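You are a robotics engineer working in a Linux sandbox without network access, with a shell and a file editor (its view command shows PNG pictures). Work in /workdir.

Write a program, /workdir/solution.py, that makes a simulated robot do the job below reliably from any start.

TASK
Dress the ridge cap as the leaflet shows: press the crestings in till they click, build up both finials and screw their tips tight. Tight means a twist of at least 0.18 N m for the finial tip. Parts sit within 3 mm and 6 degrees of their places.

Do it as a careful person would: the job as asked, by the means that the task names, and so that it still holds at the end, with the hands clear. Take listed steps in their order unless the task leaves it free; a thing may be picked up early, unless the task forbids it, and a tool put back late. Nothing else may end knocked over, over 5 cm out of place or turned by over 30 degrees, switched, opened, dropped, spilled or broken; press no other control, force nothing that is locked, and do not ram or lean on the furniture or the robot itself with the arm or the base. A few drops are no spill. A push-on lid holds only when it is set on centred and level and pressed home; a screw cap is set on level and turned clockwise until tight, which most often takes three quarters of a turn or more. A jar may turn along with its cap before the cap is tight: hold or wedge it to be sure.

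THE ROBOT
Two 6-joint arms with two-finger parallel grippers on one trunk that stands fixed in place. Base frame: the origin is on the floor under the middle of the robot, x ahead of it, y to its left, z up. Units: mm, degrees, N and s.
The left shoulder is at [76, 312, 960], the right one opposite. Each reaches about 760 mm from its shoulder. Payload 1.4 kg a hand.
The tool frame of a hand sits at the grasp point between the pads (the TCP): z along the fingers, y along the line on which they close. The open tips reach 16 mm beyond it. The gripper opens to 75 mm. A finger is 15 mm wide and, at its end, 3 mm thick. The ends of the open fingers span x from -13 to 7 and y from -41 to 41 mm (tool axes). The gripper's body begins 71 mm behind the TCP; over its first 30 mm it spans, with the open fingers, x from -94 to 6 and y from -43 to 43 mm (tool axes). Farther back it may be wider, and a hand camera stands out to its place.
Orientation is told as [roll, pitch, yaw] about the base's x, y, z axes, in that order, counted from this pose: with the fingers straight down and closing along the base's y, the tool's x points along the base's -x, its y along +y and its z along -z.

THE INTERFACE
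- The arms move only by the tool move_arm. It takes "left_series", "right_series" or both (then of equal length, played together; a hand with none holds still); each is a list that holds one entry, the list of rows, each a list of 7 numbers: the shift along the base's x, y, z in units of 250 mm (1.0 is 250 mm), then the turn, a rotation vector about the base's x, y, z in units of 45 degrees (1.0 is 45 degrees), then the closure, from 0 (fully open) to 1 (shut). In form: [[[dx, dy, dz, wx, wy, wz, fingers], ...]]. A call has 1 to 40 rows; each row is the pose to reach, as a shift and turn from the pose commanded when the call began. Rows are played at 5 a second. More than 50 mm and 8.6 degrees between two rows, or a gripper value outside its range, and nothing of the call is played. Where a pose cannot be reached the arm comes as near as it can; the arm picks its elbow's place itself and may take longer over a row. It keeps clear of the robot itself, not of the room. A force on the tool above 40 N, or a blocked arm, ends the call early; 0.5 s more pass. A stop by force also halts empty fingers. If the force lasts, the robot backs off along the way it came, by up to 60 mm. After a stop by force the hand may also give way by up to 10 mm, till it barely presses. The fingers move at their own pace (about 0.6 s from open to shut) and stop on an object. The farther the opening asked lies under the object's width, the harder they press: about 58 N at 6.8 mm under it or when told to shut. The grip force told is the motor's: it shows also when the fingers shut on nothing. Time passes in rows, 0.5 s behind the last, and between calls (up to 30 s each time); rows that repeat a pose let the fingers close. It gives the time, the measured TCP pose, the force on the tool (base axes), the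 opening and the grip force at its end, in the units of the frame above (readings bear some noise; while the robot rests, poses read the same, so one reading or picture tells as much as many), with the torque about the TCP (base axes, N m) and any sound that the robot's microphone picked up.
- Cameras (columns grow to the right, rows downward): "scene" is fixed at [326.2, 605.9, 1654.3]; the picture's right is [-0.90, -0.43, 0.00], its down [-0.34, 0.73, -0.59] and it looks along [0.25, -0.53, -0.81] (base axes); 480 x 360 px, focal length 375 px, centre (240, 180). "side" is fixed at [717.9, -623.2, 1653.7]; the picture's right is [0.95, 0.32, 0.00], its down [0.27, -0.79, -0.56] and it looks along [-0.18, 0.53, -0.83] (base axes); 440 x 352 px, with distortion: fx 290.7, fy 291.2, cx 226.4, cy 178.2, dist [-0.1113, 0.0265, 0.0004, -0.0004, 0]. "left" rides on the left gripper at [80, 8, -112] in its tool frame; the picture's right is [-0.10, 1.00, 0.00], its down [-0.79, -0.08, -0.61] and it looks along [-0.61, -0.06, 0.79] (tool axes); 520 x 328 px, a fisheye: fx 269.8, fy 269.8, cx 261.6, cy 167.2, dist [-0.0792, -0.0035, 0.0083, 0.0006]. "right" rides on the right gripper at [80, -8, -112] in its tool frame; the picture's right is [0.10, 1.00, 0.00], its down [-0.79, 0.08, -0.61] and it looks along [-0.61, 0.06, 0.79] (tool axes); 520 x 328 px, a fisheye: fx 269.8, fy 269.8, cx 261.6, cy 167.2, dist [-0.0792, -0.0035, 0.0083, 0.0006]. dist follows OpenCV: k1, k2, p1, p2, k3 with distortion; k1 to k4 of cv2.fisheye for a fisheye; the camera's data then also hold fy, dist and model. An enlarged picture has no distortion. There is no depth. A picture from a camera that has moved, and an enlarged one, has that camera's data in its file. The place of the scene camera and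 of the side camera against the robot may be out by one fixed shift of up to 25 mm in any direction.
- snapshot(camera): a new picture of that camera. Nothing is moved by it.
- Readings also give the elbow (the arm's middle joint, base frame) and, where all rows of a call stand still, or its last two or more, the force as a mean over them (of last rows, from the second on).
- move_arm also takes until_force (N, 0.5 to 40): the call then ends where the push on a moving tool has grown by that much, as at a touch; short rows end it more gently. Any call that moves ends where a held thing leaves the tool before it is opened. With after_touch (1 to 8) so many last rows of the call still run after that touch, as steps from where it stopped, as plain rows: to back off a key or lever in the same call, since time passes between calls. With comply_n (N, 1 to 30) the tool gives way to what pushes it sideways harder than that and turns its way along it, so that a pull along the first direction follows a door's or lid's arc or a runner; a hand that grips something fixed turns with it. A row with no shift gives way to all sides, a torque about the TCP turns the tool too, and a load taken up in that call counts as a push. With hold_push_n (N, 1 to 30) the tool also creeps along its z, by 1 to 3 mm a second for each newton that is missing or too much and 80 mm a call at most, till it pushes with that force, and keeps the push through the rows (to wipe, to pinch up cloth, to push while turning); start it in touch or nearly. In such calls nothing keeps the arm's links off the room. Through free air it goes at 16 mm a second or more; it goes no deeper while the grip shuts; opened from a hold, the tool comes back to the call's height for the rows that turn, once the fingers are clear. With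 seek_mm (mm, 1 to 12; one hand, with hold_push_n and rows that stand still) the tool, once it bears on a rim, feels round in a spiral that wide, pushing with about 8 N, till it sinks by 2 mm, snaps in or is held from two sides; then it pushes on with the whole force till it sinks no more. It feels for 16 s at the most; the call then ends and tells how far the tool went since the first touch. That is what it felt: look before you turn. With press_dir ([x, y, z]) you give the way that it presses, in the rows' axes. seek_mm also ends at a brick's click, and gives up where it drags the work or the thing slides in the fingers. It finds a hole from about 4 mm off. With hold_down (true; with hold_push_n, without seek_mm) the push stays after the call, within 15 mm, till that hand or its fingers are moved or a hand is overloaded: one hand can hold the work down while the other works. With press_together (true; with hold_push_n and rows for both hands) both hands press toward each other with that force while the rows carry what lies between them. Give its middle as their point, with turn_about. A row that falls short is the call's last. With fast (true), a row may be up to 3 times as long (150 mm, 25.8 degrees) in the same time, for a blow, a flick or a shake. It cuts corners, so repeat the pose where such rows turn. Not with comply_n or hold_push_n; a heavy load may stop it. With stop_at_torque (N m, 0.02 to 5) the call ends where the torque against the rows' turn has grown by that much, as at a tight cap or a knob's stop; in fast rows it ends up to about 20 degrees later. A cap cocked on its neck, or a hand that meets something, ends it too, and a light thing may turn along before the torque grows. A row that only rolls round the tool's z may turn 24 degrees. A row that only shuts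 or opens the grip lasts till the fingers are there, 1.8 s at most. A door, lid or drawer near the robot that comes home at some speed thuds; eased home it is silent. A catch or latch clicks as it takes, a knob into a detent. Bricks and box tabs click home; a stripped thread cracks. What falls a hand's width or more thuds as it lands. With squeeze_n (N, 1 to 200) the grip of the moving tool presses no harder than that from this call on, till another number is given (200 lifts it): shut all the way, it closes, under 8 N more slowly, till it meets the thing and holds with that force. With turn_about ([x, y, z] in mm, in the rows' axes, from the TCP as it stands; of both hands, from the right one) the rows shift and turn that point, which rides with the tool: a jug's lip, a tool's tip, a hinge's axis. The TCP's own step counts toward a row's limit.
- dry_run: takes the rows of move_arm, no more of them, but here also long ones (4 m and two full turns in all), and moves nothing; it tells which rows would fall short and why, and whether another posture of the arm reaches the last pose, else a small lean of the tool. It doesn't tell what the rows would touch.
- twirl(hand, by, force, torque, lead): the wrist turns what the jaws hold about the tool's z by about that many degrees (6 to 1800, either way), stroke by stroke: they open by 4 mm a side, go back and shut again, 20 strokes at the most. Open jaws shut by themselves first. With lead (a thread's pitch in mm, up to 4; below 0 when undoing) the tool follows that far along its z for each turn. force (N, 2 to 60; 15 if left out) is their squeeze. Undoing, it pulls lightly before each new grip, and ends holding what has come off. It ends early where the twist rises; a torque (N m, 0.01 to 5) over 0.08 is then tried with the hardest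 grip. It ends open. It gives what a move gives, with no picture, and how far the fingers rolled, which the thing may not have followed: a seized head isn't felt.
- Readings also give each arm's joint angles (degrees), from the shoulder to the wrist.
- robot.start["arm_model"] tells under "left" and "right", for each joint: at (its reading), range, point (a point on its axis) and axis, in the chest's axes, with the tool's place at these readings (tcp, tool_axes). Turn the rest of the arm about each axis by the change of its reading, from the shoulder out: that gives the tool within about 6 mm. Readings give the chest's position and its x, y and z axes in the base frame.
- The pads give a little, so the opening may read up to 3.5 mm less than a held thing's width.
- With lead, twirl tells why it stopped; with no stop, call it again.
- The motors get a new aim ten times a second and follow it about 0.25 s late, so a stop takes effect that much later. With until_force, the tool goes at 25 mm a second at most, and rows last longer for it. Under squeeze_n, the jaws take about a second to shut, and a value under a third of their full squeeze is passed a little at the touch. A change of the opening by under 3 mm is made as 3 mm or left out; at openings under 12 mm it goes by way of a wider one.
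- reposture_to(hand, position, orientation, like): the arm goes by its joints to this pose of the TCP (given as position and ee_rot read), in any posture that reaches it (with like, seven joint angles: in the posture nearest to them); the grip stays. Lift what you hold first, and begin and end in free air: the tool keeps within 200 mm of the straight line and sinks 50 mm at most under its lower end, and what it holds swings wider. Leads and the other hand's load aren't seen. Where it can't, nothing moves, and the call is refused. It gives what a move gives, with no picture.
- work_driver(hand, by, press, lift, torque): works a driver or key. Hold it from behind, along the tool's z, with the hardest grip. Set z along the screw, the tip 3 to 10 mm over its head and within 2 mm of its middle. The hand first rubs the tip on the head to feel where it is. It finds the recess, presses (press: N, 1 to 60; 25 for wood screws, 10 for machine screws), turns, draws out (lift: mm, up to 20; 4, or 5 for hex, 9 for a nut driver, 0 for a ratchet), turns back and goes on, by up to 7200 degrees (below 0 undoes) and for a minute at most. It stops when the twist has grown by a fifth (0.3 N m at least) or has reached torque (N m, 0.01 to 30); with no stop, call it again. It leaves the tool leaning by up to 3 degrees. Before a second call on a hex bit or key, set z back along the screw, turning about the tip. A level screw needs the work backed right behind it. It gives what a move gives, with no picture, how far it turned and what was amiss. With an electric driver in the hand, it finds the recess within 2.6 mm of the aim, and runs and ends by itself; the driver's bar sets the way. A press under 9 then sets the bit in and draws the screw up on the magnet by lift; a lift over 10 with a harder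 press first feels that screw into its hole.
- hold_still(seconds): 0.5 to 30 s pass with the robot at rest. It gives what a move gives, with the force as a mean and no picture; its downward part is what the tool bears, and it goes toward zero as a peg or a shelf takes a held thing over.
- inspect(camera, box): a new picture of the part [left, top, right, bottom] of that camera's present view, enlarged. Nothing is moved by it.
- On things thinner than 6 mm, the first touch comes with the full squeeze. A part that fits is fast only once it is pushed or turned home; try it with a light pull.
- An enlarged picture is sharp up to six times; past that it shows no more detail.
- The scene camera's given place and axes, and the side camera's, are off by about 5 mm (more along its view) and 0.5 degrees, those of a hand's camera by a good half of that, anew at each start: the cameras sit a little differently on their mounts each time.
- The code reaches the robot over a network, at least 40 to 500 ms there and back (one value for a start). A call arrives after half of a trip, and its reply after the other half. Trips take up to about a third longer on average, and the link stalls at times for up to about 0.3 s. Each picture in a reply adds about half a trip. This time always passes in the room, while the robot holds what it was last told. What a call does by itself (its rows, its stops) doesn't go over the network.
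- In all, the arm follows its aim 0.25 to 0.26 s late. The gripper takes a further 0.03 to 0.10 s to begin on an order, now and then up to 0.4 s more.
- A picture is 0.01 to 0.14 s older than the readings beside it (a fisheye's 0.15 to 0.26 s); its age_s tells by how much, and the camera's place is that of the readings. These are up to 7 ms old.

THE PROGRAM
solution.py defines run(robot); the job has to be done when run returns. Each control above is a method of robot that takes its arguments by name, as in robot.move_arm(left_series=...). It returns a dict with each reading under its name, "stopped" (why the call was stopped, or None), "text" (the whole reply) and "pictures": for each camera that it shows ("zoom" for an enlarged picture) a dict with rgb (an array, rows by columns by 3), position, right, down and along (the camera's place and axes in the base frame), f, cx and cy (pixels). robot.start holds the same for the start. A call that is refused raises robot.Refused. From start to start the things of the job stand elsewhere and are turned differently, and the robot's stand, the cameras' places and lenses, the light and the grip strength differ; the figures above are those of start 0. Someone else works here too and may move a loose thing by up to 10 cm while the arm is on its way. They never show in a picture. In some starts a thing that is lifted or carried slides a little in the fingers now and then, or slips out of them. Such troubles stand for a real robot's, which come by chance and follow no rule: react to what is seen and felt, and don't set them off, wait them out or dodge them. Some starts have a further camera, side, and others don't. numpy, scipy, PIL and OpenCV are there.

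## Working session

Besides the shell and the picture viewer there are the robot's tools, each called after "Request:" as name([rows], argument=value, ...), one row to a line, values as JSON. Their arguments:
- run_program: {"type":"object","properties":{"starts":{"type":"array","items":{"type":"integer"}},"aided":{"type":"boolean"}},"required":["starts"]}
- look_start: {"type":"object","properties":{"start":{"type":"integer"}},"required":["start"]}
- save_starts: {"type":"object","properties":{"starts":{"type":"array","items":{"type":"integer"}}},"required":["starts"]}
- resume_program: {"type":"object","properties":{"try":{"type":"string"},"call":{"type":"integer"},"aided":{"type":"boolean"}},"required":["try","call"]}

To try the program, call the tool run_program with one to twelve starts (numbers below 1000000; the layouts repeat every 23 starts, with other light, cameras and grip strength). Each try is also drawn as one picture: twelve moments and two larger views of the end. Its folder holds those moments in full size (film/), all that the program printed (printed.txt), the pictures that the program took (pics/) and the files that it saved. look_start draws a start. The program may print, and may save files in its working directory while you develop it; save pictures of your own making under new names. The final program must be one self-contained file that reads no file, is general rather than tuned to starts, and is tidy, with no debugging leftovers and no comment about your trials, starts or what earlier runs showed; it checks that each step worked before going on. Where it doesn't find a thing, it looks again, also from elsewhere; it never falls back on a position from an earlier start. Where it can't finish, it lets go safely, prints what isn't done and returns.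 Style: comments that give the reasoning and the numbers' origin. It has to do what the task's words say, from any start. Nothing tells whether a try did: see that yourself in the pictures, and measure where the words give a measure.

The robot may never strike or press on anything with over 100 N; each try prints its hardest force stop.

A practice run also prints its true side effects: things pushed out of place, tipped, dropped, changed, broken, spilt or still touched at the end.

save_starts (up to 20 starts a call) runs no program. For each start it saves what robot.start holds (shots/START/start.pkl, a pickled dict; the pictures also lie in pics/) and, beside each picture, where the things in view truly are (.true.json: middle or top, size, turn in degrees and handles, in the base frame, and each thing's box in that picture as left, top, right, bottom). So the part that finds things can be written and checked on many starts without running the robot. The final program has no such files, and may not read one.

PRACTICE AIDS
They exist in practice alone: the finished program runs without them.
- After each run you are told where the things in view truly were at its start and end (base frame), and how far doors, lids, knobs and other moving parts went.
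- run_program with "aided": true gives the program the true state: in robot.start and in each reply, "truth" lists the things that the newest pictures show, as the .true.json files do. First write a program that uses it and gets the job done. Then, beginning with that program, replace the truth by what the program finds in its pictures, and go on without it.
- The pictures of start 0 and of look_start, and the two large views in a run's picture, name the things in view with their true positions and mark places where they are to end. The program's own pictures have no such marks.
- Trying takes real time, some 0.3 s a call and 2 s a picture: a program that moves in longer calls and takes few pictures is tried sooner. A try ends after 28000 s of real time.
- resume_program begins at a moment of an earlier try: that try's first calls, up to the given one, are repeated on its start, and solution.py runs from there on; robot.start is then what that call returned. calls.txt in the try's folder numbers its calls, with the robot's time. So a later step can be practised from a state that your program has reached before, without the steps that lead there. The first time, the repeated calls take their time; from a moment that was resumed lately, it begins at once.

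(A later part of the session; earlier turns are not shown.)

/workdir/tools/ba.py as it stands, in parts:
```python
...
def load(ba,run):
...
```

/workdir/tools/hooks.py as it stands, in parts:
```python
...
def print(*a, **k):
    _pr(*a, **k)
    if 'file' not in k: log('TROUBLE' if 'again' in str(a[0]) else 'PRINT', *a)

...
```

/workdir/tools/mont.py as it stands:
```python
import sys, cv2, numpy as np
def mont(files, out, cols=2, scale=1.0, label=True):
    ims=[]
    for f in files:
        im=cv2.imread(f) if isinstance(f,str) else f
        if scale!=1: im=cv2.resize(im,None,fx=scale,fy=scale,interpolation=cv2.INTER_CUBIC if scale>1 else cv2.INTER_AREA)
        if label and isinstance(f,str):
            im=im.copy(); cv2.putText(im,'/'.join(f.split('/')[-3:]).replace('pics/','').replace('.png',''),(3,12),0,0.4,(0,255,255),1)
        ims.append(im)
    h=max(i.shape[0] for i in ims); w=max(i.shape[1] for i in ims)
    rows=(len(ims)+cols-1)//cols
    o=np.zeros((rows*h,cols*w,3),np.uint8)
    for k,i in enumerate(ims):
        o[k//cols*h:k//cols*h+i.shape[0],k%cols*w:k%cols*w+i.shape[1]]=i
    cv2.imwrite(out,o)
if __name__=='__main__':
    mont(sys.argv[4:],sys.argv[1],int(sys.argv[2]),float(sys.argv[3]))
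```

Request:
run_program(starts=[6,7,8,10,11,28], aided=true)

```text
start 6: the program ran to its end; ended at 1362 s after 1059 calls; force stops 0; side effects: none; picture: runs/042_start6/film.png
truly, at the start (base frame, mm): end hood middle [773.0, 342.0, 767.0], turned 60.0 degrees; weather washer middle [604.0, 322.0, 744.0], turned 106.0 degrees; finial pedestal middle [591.0, 224.0, 758.0], turned 90.0 degrees; finial globe middle [627.0, 390.0, 762.0], turned 97.0 degrees; finial collar middle [486.0, 279.0, 746.0], turned 87.0 degrees; end hood middle [745.0, -371.0, 767.0], turned -98.0 degrees; weather washer middle [621.0, -406.0, 744.0], turned -112.0 degrees; finial pedestal middle [480.0, -432.0, 758.0], turned -61.0 degrees; finial globe middle [552.0, -291.0, 762.0], turned -75.0 degrees; finial collar middle [558.0, -360.0, 746.0], turned -68.0 degrees; lily cresting middle [510.0, 83.0, 793.0], turned -82.0 degrees; clover cresting middle [520.0, 12.0, 783.0], turned -82.0 degrees; ring cresting middle [501.0, 155.0, 774.0], turned -82.0 degrees; finial tip middle [548.0, 445.0, 779.0], turned -114.0 degrees; lily cresting middle [466.0, -219.0, 793.0], turned -85.0 degrees; clover cresting middle [453.0, -75.0, 783.0], turned -85.0 degrees
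truly, at the end (base frame, mm): end hood middle [670.0, 143.0, 775.0], turned 90.0 degrees; weather washer middle [669.0, 128.0, 806.0], turned 97.0 degrees; finial pedestal middle [670.0, 128.0, 828.0], turned 80.0 degrees; finial globe middle [670.0, 128.0, 868.0], turned 92.0 degrees; finial collar middle [671.0, 128.0, 896.0], turned 77.0 degrees; end hood middle [670.0, -243.0, 775.0], turned -90.0 degrees; weather washer middle [671.0, -229.0, 806.0], turned -73.0 degrees; finial pedestal middle [670.0, -228.0, 828.0], turned -31.0 degrees; finial globe middle [671.0, -228.0, 868.0], turned -65.0 degrees; finial collar middle [671.0, -228.0, 896.0], turned -68.0 degrees; lily cresting middle [670.0, -25.0, 825.0], turned -90.0 degrees; clover cresting middle [670.0, 25.0, 816.0], turned -90.0 degrees; ring cresting middle [670.0, 75.0, 806.0], turned -89.0 degrees; finial tip middle [670.0, 128.0, 948.0], turned 114.0 degrees; lily cresting middle [670.0, -75.0, 825.0], turned -90.0 degrees; clover cresting middle [670.0, -125.0, 816.0], turned -90.0 degrees
Trying again: the hood isn't in the hand.
The ridge cap is dressed and both tips are tight.

start 7: the program ran to its end; ended at 683 s after 623 calls; force stops 0; side effects: ridge hood0 is still touched; picture: runs/042_start7/film.png
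truly, at the start (base frame, mm): end hood middle [758.0, 357.0, 767.0], turned 107.0 degrees; weather washer middle [477.0, 251.0, 744.0], turned 68.0 degrees; finial pedestal middle [564.0, 263.0, 758.0], turned 67.0 degrees; finial globe middle [640.0, 278.0, 762.0], turned 74.0 degrees; finial collar middle [501.0, 348.0, 746.0], turned 66.0 degrees; end hood middle [681.0, -483.0, 767.0], turned -98.0 degrees; weather washer middle [537.0, -438.0, 744.0], turned -95.0 degrees; finial pedestal middle [468.0, -448.0, 758.0], turned -91.0 degrees; finial globe middle [630.0, -383.0, 762.0], turned -87.0 degrees; finial collar middle [578.0, -253.0, 746.0], turned -90.0 degrees; lily cresting middle [471.0, 70.0, 793.0], turned -80.0 degrees; clover cresting middle [483.0, -1.0, 783.0], turned -80.0 degrees; ring cresting middle [459.0, 141.0, 774.0], turned -80.0 degrees; finial tip middle [603.0, 425.0, 779.0], turned -103.0 degrees; lily cresting middle [512.0, -233.0, 793.0], turned -93.0 degrees; clover cresting middle [520.0, -89.0, 783.0], turned -93.0 degrees
truly, at the end (base frame, mm): end hood middle [679.0, 141.0, 824.0], turned 60.0 degrees; weather washer middle [477.0, 251.0, 744.0], turned 68.0 degrees; finial pedestal middle [564.0, 263.0, 758.0], turned 67.0 degrees; finial globe middle [640.0, 278.0, 762.0], turned 74.0 degrees; finial collar middle [501.0, 348.0, 746.0], turned 66.0 degrees; end hood middle [681.0, -483.0, 767.0], turned -98.0 degrees; weather washer middle [537.0, -438.0, 744.0], turned -95.0 degrees; finial pedestal middle [468.0, -448.0, 758.0], turned -91.0 degrees; finial globe middle [630.0, -383.0, 762.0], turned -87.0 degrees; finial collar middle [578.0, -253.0, 746.0], turned -90.0 degrees; lily cresting middle [670.0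, -25.0, 825.0], turned -89.0 degrees; clover cresting middle [670.0, 25.0, 816.0], turned -90.0 degrees; ring cresting middle [671.0, 75.0, 806.0], turned -90.0 degrees; finial tip middle [603.0, 425.0, 779.0], turned -103.0 degrees; lily cresting middle [670.0, -75.0, 825.0], turned -90.0 degrees; clover cresting middle [670.0, -125.0, 816.0], turned -91.0 degrees
Trying again: the hood sticks on its rod.
Trying again: the hood sticks on its rod.
Trying again: the hood sticks on its rod.
Trying again: the hood sticks on its rod.
Trying again: the hood sticks on its rod.
Stopped: the hood sticks on its rod. Not fitted: hood, hood, washer, washer, pedestal, pedestal, globe, globe, collar, collar, tip, tip.

start 8: the program ran to its end; ended at 1638 s after 1035 calls; force stops 0; side effects: none; picture: runs/042_start8/film.png
truly, at the start (base frame, mm): end hood middle [779.0, 318.0, 767.0], turned 105.0 degrees; weather washer middle [572.0, 230.0, 744.0], turned 119.0 degrees; finial pedestal middle [663.0, 269.0, 758.0], turned 98.0 degrees; finial globe middle [568.0, 382.0, 762.0], turned 112.0 degrees; finial collar middle [473.0, 279.0, 746.0], turned 108.0 degrees; end hood middle [753.0, -444.0, 767.0], turned -86.0 degrees; weather washer middle [561.0, -408.0, 744.0], turned -124.0 degrees; finial pedestal middle [471.0, -407.0, 758.0], turned -86.0 degrees; finial globe middle [539.0, -312.0, 762.0], turned -112.0 degrees; finial collar middle [460.0, -335.0, 746.0], turned -70.0 degrees; lily cresting middle [516.0, 82.0, 793.0], turned -113.0 degrees; clover cresting middle [488.0, 15.0, 783.0], turned -113.0 degrees; ring cresting middle [544.0, 148.0, 774.0], turned -113.0 degrees; finial tip middle [544.0, 303.0, 779.0], turned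 -125.0 degrees; lily cresting middle [463.0, -192.0, 793.0], turned -123.0 degrees; clover cresting middle [540.0, -70.0, 783.0], turned -123.0 degrees
truly, at the end (base frame, mm): end hood middle [670.0, 143.0, 775.0], turned 89.0 degrees; weather washer middle [669.0, 128.0, 806.0], turned 118.0 degrees; finial pedestal middle [670.0, 128.0, 828.0], turned 68.0 degrees; finial globe middle [669.0, 128.0, 868.0], turned 83.0 degrees; finial collar middle [670.0, 128.0, 896.0], turned 100.0 degrees; end hood middle [670.0, -244.0, 775.0], turned -90.0 degrees; weather washer middle [671.0, -228.0, 806.0], turned -93.0 degrees; finial pedestal middle [670.0, -227.0, 828.0], turned -57.0 degrees; finial globe middle [671.0, -227.0, 868.0], turned -102.0 degrees; finial collar middle [670.0, -228.0, 896.0], turned -51.0 degrees; lily cresting middle [670.0, -25.0, 825.0], turned -90.0 degrees; clover cresting middle [670.0, 25.0, 816.0], turned -90.0 degrees; ring cresting middle [670.0, 75.0, 806.0], turned -89.0 degrees; finial tip middle [670.0, 128.0, 948.0], turned 134.0 degrees; lily cresting middle [670.0, -75.0, 825.0], turned -90.0 degrees; clover cresting middle [670.0, -125.0, 816.0], turned -90.0 degrees
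Trying again: the hood isn't where it was.
The ridge cap is dressed and both tips are tight.

start 10: the program ran to its end; ended at 1327 s after 989 calls; force stops 0; side effects: none; picture: runs/042_start10/film.png
truly, at the start (base frame, mm): end hood middle [691.0, 341.0, 767.0], turned 102.0 degrees; weather washer middle [561.0, 283.0, 744.0], turned 85.0 degrees; finial pedestal middle [549.0, 197.0, 758.0], turned 94.0 degrees; finial globe middle [701.0, 249.0, 762.0], turned 94.0 degrees; finial collar middle [574.0, 345.0, 746.0], turned 93.0 degrees; end hood middle [676.0, -413.0, 767.0], turned -119.0 degrees; weather washer middle [589.0, -522.0, 744.0], turned -114.0 degrees; finial pedestal middle [455.0, -407.0, 758.0], turned -67.0 degrees; finial globe middle [531.0, -325.0, 762.0], turned -101.0 degrees; finial collar middle [450.0, -263.0, 746.0], turned -72.0 degrees; lily cresting middle [458.0, 60.0, 793.0], turned -93.0 degrees; clover cresting middle [454.0, -12.0, 783.0], turned -93.0 degrees; ring cresting middle [463.0, 132.0, 774.0], turned -93.0 degrees; finial tip middle [445.0, 396.0, 779.0], turned -127.0 degrees; lily cresting middle [543.0, -247.0, 793.0], turned -86.0 degrees; clover cresting middle [533.0, -104.0, 783.0], turned -86.0 degrees
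truly, at the end (base frame, mm): end hood middle [670.0, 143.0, 775.0], turned 90.0 degrees; weather washer middle [671.0, 127.0, 806.0], turned 74.0 degrees; finial pedestal middle [671.0, 127.0, 828.0], turned 85.0 degrees; finial globe middle [671.0, 127.0, 868.0], turned 73.0 degrees; finial collar middle [671.0, 127.0, 896.0], turned 77.0 degrees; end hood middle [670.0, -243.0, 775.0], turned -90.0 degrees; weather washer middle [670.0, -229.0, 806.0], turned -96.0 degrees; finial pedestal middle [670.0, -229.0, 828.0], turned -37.0 degrees; finial globe middle [671.0, -228.0, 868.0], turned -124.0 degrees; finial collar middle [671.0, -229.0, 896.0], turned -75.0 degrees; lily cresting middle [670.0, -25.0, 825.0], turned -91.0 degrees; clover cresting middle [670.0, 25.0, 816.0], turned -90.0 degrees; ring cresting middle [670.0, 75.0, 806.0], turned -90.0 degrees; finial tip middle [670.0, 128.0, 948.0], turned 107.0 degrees; lily cresting middle [670.0, -75.0, 825.0], turned -90.0 degrees; clover cresting middle [670.0, -125.0, 816.0], turned -91.0 degrees
Trying again: the collar isn't where it was.
The ridge cap is dressed and both tips are tight.

start 11: the program ran to its end; ended at 1328 s after 1079 calls; force stops 0; side effects: none; picture: runs/042_start11/film.png
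truly, at the start (base frame, mm): end hood middle [764.0, 357.0, 767.0], turned 88.0 degrees; weather washer middle [494.0, 244.0, 744.0], turned 117.0 degrees; finial pedestal middle [629.0, 275.0, 758.0], turned 68.0 degrees; finial globe middle [630.0, 381.0, 762.0], turned 77.0 degrees; finial collar middle [529.0, 359.0, 746.0], turned 112.0 degrees; end hood middle [696.0, -440.0, 767.0], turned -104.0 degrees; weather washer middle [588.0, -407.0, 744.0], turned -129.0 degrees; finial pedestal middle [491.0, -464.0, 758.0], turned -105.0 degrees; finial globe middle [660.0, -345.0, 762.0], turned -91.0 degrees; finial collar middle [543.0, -327.0, 746.0], turned -123.0 degrees; lily cresting middle [480.0, 78.0, 793.0], turned -98.0 degrees; clover cresting middle [470.0, 7.0, 783.0], turned -98.0 degrees; ring cresting middle [490.0, 149.0, 774.0], turned -98.0 degrees; finial tip middle [536.0, 302.0, 779.0], turned -69.0 degrees; lily cresting middle [514.0, -231.0, 793.0], turned -70.0 degrees; clover cresting middle [464.0, -95.0, 783.0], turned -70.0 degrees
truly, at the end (base frame, mm): end hood middle [670.0, 143.0, 775.0], turned 90.0 degrees; weather washer middle [670.0, 128.0, 806.0], turned 113.0 degrees; finial pedestal middle [670.0, 127.0, 828.0], turned 14.0 degrees; finial globe middle [671.0, 128.0, 868.0], turned 67.0 degrees; finial collar middle [670.0, 129.0, 896.0], turned 92.0 degrees; end hood middle [670.0, -244.0, 775.0], turned -89.0 degrees; weather washer middle [670.0, -228.0, 806.0], turned 170.0 degrees; finial pedestal middle [671.0, -229.0, 828.0], turned -75.0 degrees; finial globe middle [671.0, -228.0, 868.0], turned -80.0 degrees; finial collar middle [671.0, -229.0, 896.0], turned -110.0 degrees; lily cresting middle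 [670.0, -25.0, 825.0], turned -90.0 degrees; clover cresting middle [670.0, 25.0, 816.0], turned -89.0 degrees; ring cresting middle [670.0, 75.0, 806.0], turned -89.0 degrees; finial tip middle [670.0, 128.0, 948.0], turned -180.0 degrees; lily cresting middle [670.0, -75.0, 825.0], turned -90.0 degrees; clover cresting middle [670.0, -125.0, 816.0], turned -90.0 degrees
The ridge cap is dressed and both tips are tight.

start 28: the program ran to its end; ended at 1266 s after 1010 calls; force stops 0; side effects: none; picture: runs/042_start28/film.png
truly, at the start (base frame, mm): end hood middle [683.0, 263.0, 767.0], turned 93.0 degrees; weather washer middle [479.0, 234.0, 744.0], turned 87.0 degrees; finial pedestal middle [559.0, 288.0, 758.0], turned 71.0 degrees; finial globe middle [584.0, 368.0, 762.0], turned 89.0 degrees; finial collar middle [449.0, 294.0, 746.0], turned 90.0 degrees; end hood middle [695.0, -418.0, 767.0], turned -95.0 degrees; weather washer middle [453.0, -474.0, 744.0], turned -98.0 degrees; finial pedestal middle [503.0, -408.0, 758.0], turned -110.0 degrees; finial globe middle [553.0, -320.0, 762.0], turned -89.0 degrees; finial collar middle [445.0, -329.0, 746.0], turned -96.0 degrees; lily cresting middle [515.0, 79.0, 793.0], turned -109.0 degrees; clover cresting middle [492.0, 10.0, 783.0], turned -109.0 degrees; ring cresting middle [539.0, 147.0, 774.0], turned -109.0 degrees; finial tip middle [437.0, 400.0, 779.0], turned -92.0 degrees; lily cresting middle [457.0, -245.0, 793.0], turned -92.0 degrees; clover cresting middle [461.0, -101.0, 783.0], turned -92.0 degrees
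truly, at the end (base frame, mm): end hood middle [670.0, 143.0, 775.0], turned 90.0 degrees; weather washer middle [670.0, 128.0, 806.0], turned 91.0 degrees; finial pedestal middle [671.0, 128.0, 828.0], turned 50.0 degrees; finial globe middle [671.0, 128.0, 868.0], turned 59.0 degrees; finial collar middle [670.0, 127.0, 896.0], turned 81.0 degrees; end hood middle [671.0, -243.0, 775.0], turned -90.0 degrees; weather washer middle [670.0, -228.0, 806.0], turned -68.0 degrees; finial pedestal middle [670.0, -228.0, 828.0], turned -90.0 degrees; finial globe middle [671.0, -228.0, 868.0], turned -68.0 degrees; finial collar middle [670.0, -228.0, 896.0], turned -96.0 degrees; lily cresting middle [670.0, -25.0, 825.0], turned -90.0 degrees; clover cresting middle [670.0, 25.0, 816.0], turned -90.0 degrees; ring cresting middle [670.0, 75.0, 806.0], turned -90.0 degrees; finial tip middle [670.0, 128.0, 948.0], turned 138.0 degrees; lily cresting middle [670.0, -75.0, 825.0], turned -90.0 degrees; clover cresting middle [670.0, -125.0, 816.0], turned -90.0 degrees
Trying again: the right arm is held up.
Trying again: the washer isn't where it was.
The ridge cap is dressed and both tips are tight.
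```

```bash
cd /workdir; W=170 ./E 042 "TROUBLE|Error|thud|left the tool|RAKE|MOVED|SETDOWN|INHAND|SURVEYED missing \[.[a-z]" 25
```

```text
== runs/042_start10
[237 324s] INHAND clover [-0.14 -1.75 1.71] [-0.79 0.04 0.01] q 0.75 w 20.4 [535, -103, 827] yaw -87 tilt 0 z [789, 864] err [-14.62 -4.88 -0.57]
[796 1129s] MOVED finial collar [ 475. -329. 746.] yaw -74 tilt 0
[800 1132s] TROUBLE Trying again: the collar isn't where it was.
[925 1336s] MOVED finial tip [671. 128. 948.] yaw 108 tilt 0
[953 1372s] INHAND tip [-0.12 1.55 0.35] [-0.04 -0.2 -0. ] q 0.88 w 25.8 
[981 1430s] MOVED finial globe [ 672. -228. 868.] yaw -124 tilt 0
== runs/042_start11
[80 110s] INHAND lily [ 2.38 1.48 -0.38] [-1.02 -2.51 -0.02] q 0.66 w 20.8 [478, 75, 832] yaw -98 tilt 1 z [785, 880] err [ 4.76 1.06 -0.2 ]
[1001 1332s] MOVED finial pedestal [669. 127. 828.] yaw 14 tilt 0
[1013 1379s] MOVED finial tip [671. 128. 948.] yaw -180 tilt 0
[1041 1413s] INHAND tip [-0.14 1.51 -0.64] [-0.19 -0.26 -0. ] q 0.87 w 26.4 
== runs/042_start28
[292 392s] INHAND ring [ 0.02 -0.37 -1.48] [-0.42 0.14 0.02] q 0.71 w 36 [538, 146, 816] yaw -109 tilt 0 z [788, 844] err [-3.62 -0.88 -0.14]
[443 610s] TROUBLE Trying again: the right arm is held up.
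[520 752s] MOVED weather washer [ 497. -517. 744.] yaw -99 tilt 0
[521 753s] MOVED weather washer [ 500. -520. 744.] yaw -99 tilt 0
[524 756s] TROUBLE Trying again: the washer isn't where it was.
[916 1290s] INHAND tip [-0.35 -1.22 -1.49] [ 0.15 -0.14 -0. ] q 0.89 w 26.2 [438, 400, 823] yaw -92 tilt 0 z [783, 862] err [-2.87 -0.63 0.42]
[933 1322s] MOVED weather washer [670. 129. 806.] yaw 91 tilt 0
[973 1398s] INHAND tip [-0.17 1.2 -0.91] [-0.22 0.01 0. ] q 0.93 w 26.6 
== runs/042_start6
[132 168s] INHAND lily [-0.2 0.41 -1.88] [0.25 0.35 0.07] q 0.63 w 20.2 [469, -218, 841] yaw -85 tilt 1 z [793, 888] err [-15.11 -0.5 -0.67]
[328 432s] INHAND ring [-0. -1.04 -1.3 ] [-1.13 0.04 0.05] q 0.79 w 36 
[380 509s] INHAND hood [ 0.21 0.07 -1.98] [ 0.17 -0.83 0.09] q 0.40 w 33 [767, 343, 793] yaw 60 tilt 2 z [764, 822] err [ -0.84 -12.95 -1.56]
[381 514s] MOVED finial globe [609. 397. 762.] yaw 144 tilt 0
[393 530s] SETDOWN [('hood', array([624., 505.]), ' [629, 523, 767] yaw 99 tilt 0 z [740, 794] err [ 2.95 -4.9 0.16]'), ('globe', array([601., 394.]), 'TRUE [609, 397, 76
[415 560s] EXTRA {'stopped in row 7 (left hand)': 'the held thing left the tool; the commanded pose is now the measured one'}
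[415 560s] TROUBLE Trying again: the hood isn't in the hand.
[439 594s] MOVED end hood [632. 526. 767.] yaw 95 tilt 0
[443 599s] INHAND hood [ 0.38 -0.03 -1.52] [ 0.14 -0.44 0.07] q 0.86 w 33 [628, 524, 799] yaw 95 tilt 1 z [771, 828] err [-6.95 -2.96 0.82]
[606 845s] INHAND tip [ 1.4 0.18 -1.73] [-0.3 0.17 0.01] q 0.75 w 26.5 
[618 865s] SETDOWN [('washer', array([ 607., -408.]), ' [621, -406, 744] yaw -112 tilt 0 z [740, 748] err [-14.3 -2.25 -0.24]'), ('tip', array([ 682., -356.]), '')]
[833 1149s] INHAND globe [ 0.11 -0.52 -1.67] [-0.97 -0.25 -0. ] q 0.97 w 44 [555, -291, 806] yaw -75 tilt 0 z [784, 829] err [-14.18 -1.22 1.18]
[1001 1410s] MOVED finial tip [671. 128. 948.] yaw 114 tilt 0
[1028 1446s] INHAND tip [-0.15 1.28 -2.27] [-0.34 -0.27 0.01] q 0.78 w 26 
== runs/042_start7
[230 283s] MOVED lily cresting [669. -75. 825.] yaw -90 tilt 0
[470 609s] TROUBLE Trying again: the hood sticks on its rod.
[513 675s] TROUBLE Trying again: the hood sticks on its rod.
[543 729s] TROUBLE Trying again: the hood sticks on its rod.
[573 779s] TROUBLE Trying again: the hood sticks on its rod.
[579 792s] INHAND hood [0.89 0.76 1. ] [ 1.05 -1.23 -0.08] q 0.48 w 30.9 [674, 143, 963] yaw 60 tilt 4 z [932, 995] err [-17.89 -3.56 -0.11]
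[597 820s] TROUBLE Trying again: the hood sticks on its rod.
[603 831s] INHAND hood [4.3 5.34 0.2 ] [ 3.5 -2.15 -1.21] q 0.65 w 30.8 [672, 144, 963] yaw 62 tilt 5 z [932, 995] err [-20.07 -1.48 0.77]
== runs/042_start8
[415 647s] INHAND hood [ 1.3 0. -1.93] [ 0.21 -1.05 0.07] q 0.35 w 30.8 [777, 319, 804] yaw 106 tilt 1 z [776, 832] err [ 20.01 -18.79 -1.71]
[423 666s] INHAND hood [ 0.35 -0.01 -0.43] [ 0.06 -0.48 0.09] q 0.36 w 30.8 [560, 541, 784] yaw 177 tilt 1 z [756, 812] err [22.26 12.79 -0.25]
[430 677s] SETDOWN [('hood', array([577., 540.]), ' [562, 540, 767] yaw 176 tilt 0 z [740, 794] err [21.61 13.08 0.15]')]
[437 694s] TROUBLE Trying again: the hood isn't where it was.
[950 1539s] INHAND tip [-0.46 -2.01 -0.1 ] [ 0.55 0.05 -0.01] q 0.70 w 26.4 [546, 302, 824] yaw -125 tilt 0 z [785, 864] err [ 0.66 -1.1 0.51]
[1005 1664s] INHAND tip [-0.42 1.44 -0.7 ] [-0.24 -0.2 0. ] q 0.93 w 26.4 
```

```bash
cd /workdir && grep -E "ident \('hood" runs/042_start7/log.txt runs/042_start8/log.txt runs/042_start6/log.txt| cut -c1-150; for s in 7 8; do awk '/PLAN hood left/{f=1} f' runs/042_start$s/log.txt | sed 's/  */ /g' | grep -v "sync\|CHECK" | cut -c1-170 | head -24; echo; done
```

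```text
runs/042_start7/log.txt:[9 10s]   ident ('hood', array([758., 336., 740.]), '0.61') [730. 334. 765.]
runs/042_start7/log.txt:[41 57s]   ident ('hood', array([ 666., -472.,  740.]), '0.88') [ 642. -470.  765.]
runs/042_start8/log.txt:[30 55s]   ident ('hood', array([777., 300., 740.]), '0.72') [751. 307. 765.]
runs/042_start8/log.txt:[48 82s]   ident ('hood', array([ 734., -428.,  740.]), '0.57') [ 705. -424.  765.]
runs/042_start8/log.txt:[442 702s]   ident ('hood', array([578., 540., 740.]), '0.77') [561. 517. 765.]
runs/042_start6/log.txt:[10 11s]   ident ('hood', array([754., 326., 740.]), '0.75') [737. 332. 765.]
runs/042_start6/log.txt:[40 54s]   ident ('hood', array([ 734., -359.,  740.]), '0.81') [ 710. -357.  765.]
runs/042_start6/log.txt:[422 568s]   ident ('hood', array([626., 507., 740.]), '0.78') [622. 516. 765.]
[393 495s] PLAN hood left 2.57 lean 55.0 [752.34 338.27 740.47] bearing 9
[397 503s] fit l [397] d [ 0.9 -0.72 2.51] [-0.09 -0.29 -0.05] hood:0.55/117
[398 503s] fit l [398] d [-0.06 -0.03 0.08] [-0.02 0. 0. ] hood:0.55/153
[398 503s] sight hood 0.55
[401 506s] fit l [401] d [-0.32 -0.3 0.34] [-0.01 -0.02 -0.06] hood:0.57/174 globe:1.00/22
[402 507s] fit l [402] d [ 0.02 -0. -0.02] [-0.03 -0.01 0. ] hood:0.62/199
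[402 507s] sight hood 0.62
[406 510s] settle [-0.31 -0.69 -1.83 0. 0.37 0.32] -> [ 1.33 -0.27 -0.6 0.24 0.03 0.19] tries 4 J3 48
[408 512s] fit l [408] d [ 0.33 -0.89 0.31] [-0.1 -0.06 -0.05] hood:0.58/180 globe:1.00/21
[409 513s] fit l [409] d [ 0.03 -0.03 -0.03] [-0.03 -0.01 0. ] hood:0.59/198
[409 513s] sight hood 0.59
[414 517s] settle [ 0.71 -0.3 -6.05 0.37 0.14 0.21] -> [ 0.1 0.38 -0.24 0.35 0.23 0.33] tries 5 J3 48
[418 522s] fit l [418] d [0. 0. 0.] [0. 0. 0.] 
[418 522s] fit l [418] d [-0. 0.01 -0. ] [ 0.01 0. -0.01] hood:0.54/176
[419 523s] fit l [419] d [-0. 0. -0.] [ 0. 0. -0.] hood:0.52/176
[419 523s] TAKEN hood w 32.9 in-hand off [ 0.38 -0.14 -0.88] [-0.29 -0.69 0.06] TRUE [752.0, 356.0, 794.0] yaw 107.0 tilt 2 z [765.0, 823.0] err [-17. -9.84 0.88]
[424 535s] fit l [424] d [-0.97 0.63 -3.71] [0.44 0.4 0.22] ridge:0.71/88 clover:0.60/30 clover:0.35/46 lily:0.49/55 hood:0.79/27 globe:0.53/19 lily:0.58/47 washer:0.69/1
[424 535s] fit l [424] d [-0. 0. -0.] [ 0. -0. -0.] hood:0.57/176
[425 536s] fit l [425] d [-0.12 0.16 0.13] [-0. -0.03 0. ] ridge:0.65/126 clover:0.60/76 clover:0.60/43 lily:0.63/64 ring:0.92/19 hood:0.82/27 globe:0.48/19 lily:0.73/52 
[428 540s] fit l [428] d [ 0.06 -0.38 0.38] [-0.04 -0.03 0. ] ridge:0.81/92 clover:0.61/42 clover:0.52/25 lily:0.28/33 hood:0.79/21 globe:0.43/19 lily:0.38/21 washer:0.83
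[428 540s] fit l [428] d [ 0. -0. 0.] [-0. 0. 0.] hood:0.63/173
[429 541s] fit l [429] d [-0.26 0.63 0.83] [ 0.03 -0.14 -0.02] ridge:0.98/39 clover:0.61/80 ring:0.60/14 hood:0.64/218
[433 545s] settle [ 2.47 -1.71 11.82 -0.34 -1.21 -0.44] -> [-0.38 -0.52 -0.4 -0.08 0.1 -0.15] tries 4 J3 43
[435 547s] fit l [435] d [ 0.18 0.31 -0.54] [0.13 0.03 0.1 ] ridge:0.88/88 clover:0.51/33 clover:0.46/40 lily:0.45/48 hood:0.86/24 globe:0.53/19 lily:0.50/39 washer:0.63/

[391 615s] PLAN hood left 2.35 lean 65.0 [780.75 301.57 739.71] bearing -5
[396 624s] fit l [396] d [-0.73 -0.56 0.32] [-0.02 0.01 -0.09] hood:0.73/118 pedestal:0.81/19
[397 625s] fit l [397] d [-0.04 0.06 -0.04] [-0.04 0.02 0.01] hood:0.83/193
[397 625s] sight hood 0.83
[400 629s] fit l [400] d [ 0.23 -0.26 0.48] [ 0.04 -0.14 -0.13] hood:0.82/170 pedestal:0.78/78
[401 630s] fit l [401] d [-0.04 -0.06 0.02] [-0.02 -0.01 -0.02] hood:0.89/167
[401 630s] sight hood 0.89
[406 635s] settle [ 3.01 0.36 2.25 0.22 -0.25 0.2 ] -> [ 0.51 -0.32 -0.79 -0.19 0.96 -0.36] tries 5 J3 38
[408 637s] fit l [408] d [-0.03 0.37 -0. ] [-0. -0.01 -0. ] hood:0.83/175 pedestal:0.77/70
[409 638s] fit l [409] d [-0.02 -0.01 -0.03] [-0.02 0.01 -0.01] hood:0.89/174
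[409 638s] sight hood 0.89
[410 639s] settle [ 0.71 -1.91 -5.64 -0.23 0.95 -0.33] -> [ 1.23 -1.09 0.52 0.14 0.96 -0.39] tries 1 J3 38
[414 646s] fit l [414] d [0. 0. 0.] [-0. 0. -0.] 
[414 646s] fit l [414] d [ 0. 0. -0.] [-0. 0. 0.] hood:0.35/153
[415 647s] fit l [415] d [ 0. -0. -0.] [-0. -0. 0.] hood:0.32/179
[415 647s] INHAND hood [ 1.3 0. -1.93] [ 0.21 -1.05 0.07] q 0.35 w 30.8 TRUE [777.0, 319.0, 804.0] yaw 106.0 tilt 1 z [776.0, 832.0] err [ 20.01 -18.79 -1.71]
[415 647s] TAKEN hood w 30.8 in-hand off [ 0.87 0. -1.9 ] [0.21 0.24 0.07] TRUE [777.0, 319.0, 804.0] yaw 106.0 tilt 1 z [776.0, 832.0] err [ 20.01 -18.79 -1.71]
[422 664s] fit l [422] d [0. 0. 0.] [ 0. -0. 0.] 
[422 664s] fit l [422] d [-0. -0. 0.] [ 0. -0. 0.] hood:0.36/151
[423 666s] fit l [423] d [-0. -0. 0.] [-0. -0. 0.] hood:0.24/181
[423 666s] INHAND hood [ 0.35 -0.01 -0.43] [ 0.06 -0.48 0.09] q 0.36 w 30.8 TRUE [560.0, 541.0, 784.0] yaw 177.0 tilt 1 z [756.0, 812.0] err [22.26 12.79 -0.25]
[429 675s] fit l [429] d [-0.22 -0.33 -0.89] [-0.18 -0.05 -0.06] globe:0.86/41 hood:0.37/136
[430 677s] fit l [430] d [-0.02 0.15 -0.08] [-0.04 -0.04 0. ] hood:0.26/245
[430 677s] SETDOWN [('hood', array([577., 540.]), 'TRUE [562.0, 540.0, 767.0] yaw 176.0 tilt 0 z [740.0, 794.0] err [21.61 13.08 0.15]')]
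```

```bash
cd /workdir && python3 tools/mont.py v/m.png 3 0.8 runs/042_start7/o0009.jpg runs/042_start7/o0402.jpg runs/042_start7/o0419.jpg runs/042_start8/o0409.jpg runs/042_start8/o0415.jpg runs/042_start6/o0380.jpg
```

```text
(no output)
```

View /workdir/v/m.png

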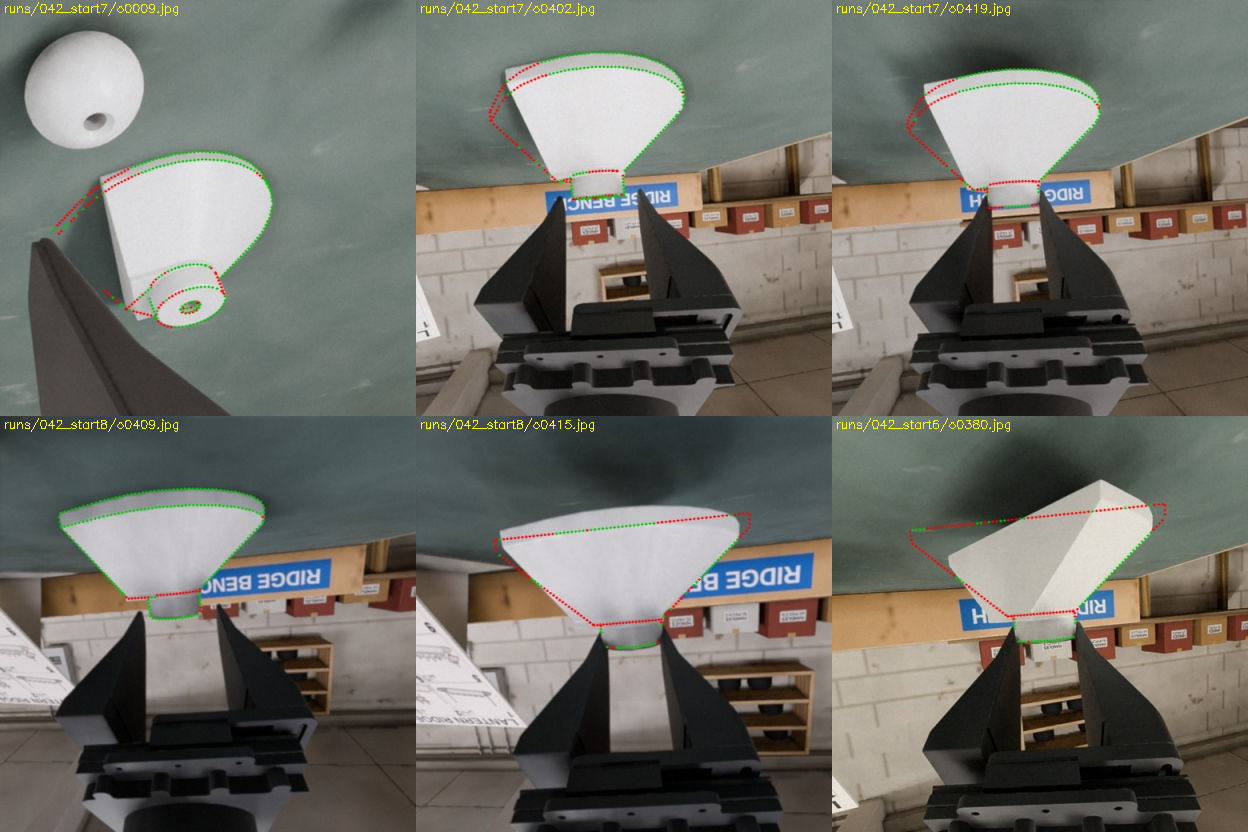

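```bash
cd /workdir && grep -B8 -A6 "held up" runs/042_start28/log.txt | sed 's/  */ /g' | cut -c1-170; python3 - <<'E'
import pickle,numpy as np
np.set_printoptions(precision=1,suppress=True,linewidth=200)
for r,a,b in (('042_start28',438,447),('042_start6',411,416),('041_start5',426,432)):
    print(r)
    for m in pickle.load(open('/workdir/runs/%s/moves.pkl'%r,'rb')):
        if a<=m['n']<=b: print(m['n'],m['by'],m['done'],len(m['aims']),m['tool'][:3,3],m['q'],m['aims'][-1]-m['q'],m['w'],m['t'])
E
```

```text
[432 594s] fit r [432] d [0.01 0.52 0.19] [ 0.04 -0.02 0.05] ridge:0.72/58 lily:0.70/46 clover:0.69/59 hood:0.79/174 tip:0.84/138 lily:0.79/53 ring:0.76/37
[433 595s] fit r [433] d [0.04 0.02 0.05] [-0.01 -0.01 0. ] ridge:0.75/12 hood:0.79/199 tip:0.83/33
[433 595s] sight hood 0.79
[435 596s] settle [-0.11 -0.19 -5.61 0.31 0.17 0.11] -> [ 0.87 -0.54 0.46 -0.03 -0.03 0.04] tries 2 J3 62
[439 602s] fit r [439] d [-0.04 -0.6 0.43] [ 0. -0.03 -0.08] ridge:0.69/144 lily:0.85/47 clover:0.69/62 tip:0.77/70 lily:0.75/60 ring:0.79/54
[439 602s] fit r [439] d [-0.01 -0.01 0. ] [-0.01 -0. 0.01] hood:0.74/175
[440 604s] fit r [440] d [-0.09 -0.17 0.02] [-0.01 0.02 -0.01] ridge:0.47/14 tip:0.78/35 hood:0.82/174
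[440 604s] TAKEN hood w 31.1 in-hand off [ 0.31 -0.03 0.71] [-0.3 -0.63 -0.11] TRUE [691.0, -415.0, 801.0] yaw -96.0 tilt 2 z [772.0, 829.0] err [1.25 0.69 0.01]
[443 610s] TROUBLE Trying again: the right arm is held up.
[443 610s] CHECKPOINT trouble443 443
[449 620s] fit r [449] d [-0.42 0.76 -0.85] [-0.05 0.12 0.12] ridge:0.72/55 hood:0.76/19 lily:0.67/74 clover:0.66/61 ring:0.72/31 clover:0.89/11 lily:0.71/58
[449 620s] fit r [449] d [ 0. -0. 0.] [ 0. 0. -0.] hood:0.74/179
[450 622s] fit r [450] d [ 0.18 0.09 -0.12] [ 0.01 -0.03 0.04] ridge:0.83/24 clover:0.84/66 lily:0.66/54 ring:0.84/7 hood:0.72/165
[453 625s] fit r [453] d [-0.05 -0.06 -0.1 ] [-0.01 -0. -0.02] ridge:0.67/65 hood:0.79/17 lily:0.64/80 clover:0.66/63 ring:0.60/32 clover:0.85/40 lily:0.68/79
[453 625s] fit r [453] d [0. 0. 0.] [ 0. 0. -0.] hood:0.79/167
042_start28
438 rest True 2 [ 687.3 -401.3  831.2] [-13.7  61.4  59.9  10.4  67.1 -16.9] [ 0.1  0.3 -0.9 -0.2 -0.1  0.1] 31.1 528.3
441 follow True 8 [ 667.8 -398.5  973.5] [-13.8  53.2  41.3  39.8  67.1 -16.9] [-0.2 -0.3 -1.6  0.7 -1.1 -0.8] 31.1 531.9
442 follow True 2 [ 666.7 -397.5  973.8] [-13.8  53.   41.6  39.9  67.2 -16.9] [ 0.1 -3.2  0.3 -1.6 -0.3 -0. ] 31.1 533.0
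443 follow True 2 [ 666.6 -397.4  979.8] [-13.7  52.3  41.9  39.7  67.2 -17.1] [ 0.  -3.   0.1 -1.7 -0.3 -0.7] 31.1 534.1
444 follow True 2 [ 666.4 -397.3  991.3] [-13.7  54.9  33.7  45.9  67.3 -16.9] [-0.   0.4  0.9 -0.3 -0.1 -0.2] 31.1 535.4
445 follow True 8 [ 657.9 -226.9  979.5] [ 3.8 43.3 59.4 27.3 76.  -9.5] [-0.  -2.5  0.7 -2.1  0.6  0.7] 31.1 537.7
446 follow True 2 [ 660.6 -230.8  984.2] [ 3.6 43.  59.3 26.6 76.  -9.5] [-0.5 -2.8 -0.6 -2.  -1.  -0.1] 31.1 538.8
447 follow True 2 [ 661.3 -229.3  991. ] [ 3.5 42.3 59.8 25.7 76.  -9.5] [-0.6 -2.4  0.6 -1.7 -1.2 -0.9] 31.1 540.0
042_start6
411 follow True 2 [617.8 507.5 799.8] [-29.   57.3  75.4   0.1  51.4 -30.2] [ 0.1  1.7 -0.2 -0.1 -1.   0. ] 49.8 504.1
412 follow True 2 [616.7 506.7 796.8] [-29.1  57.3  76.5  -1.4  51.5 -29.7] [ 0.1  0.   0.7 -1.2  0.   0.8] 49.8 505.2
413 follow True 2 [618.2 506.7 798.7] [-29.   57.2  76.6  -2.   51.5 -29.3] [ 0.   0.1 -0.3 -1.2  0.1  0.7] 49.8 506.2
414 grip True 2 [618.6 506.7 798.9] [-29.   57.2  76.6  -2.   51.6 -29.1] [-0.   0.1 -0.3 -1.2 -0.1  0.6] 30.8 507.5
415 follow False 7 [621.2 507.3 846.4] [-28.9  52.1  75.    3.6  51.5 -29.1] [ 0.  -1.8 -1.6  1.6 -0.  -0. ] 0.0 509.5
041_start5
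426 grip True 2 [672.3 246.7 798.6] [  7.6  53.   88.5 -22.5 100.9   8.8] [ 0.1  0.1 -0.3  1.4 -0.5  0.6] 33.1 626.7
427 follow True 7 [668.9 248.5 833.3] [  7.5  48.1  87.3 -14.8 101.1   8.7] [ 0.  -2.5 -1.2 -0.1 -0.2 -0. ] 33.1 629.1
428 rest True 2 [667.9 248.5 830.1] [  7.5  48.3  87.3 -14.6 101.1   8.7] [-0.1 -0.2 -0.3  0.  -0.  -0.1] 33.1 630.5
431 follow False 9 [668.7 248.2 964. ] [  7.4  37.9  72.9  10.4 101.    8.7] [  0.   -2.2 -10.1  10.8   0.1  -0.1] 0.0 634.8
```

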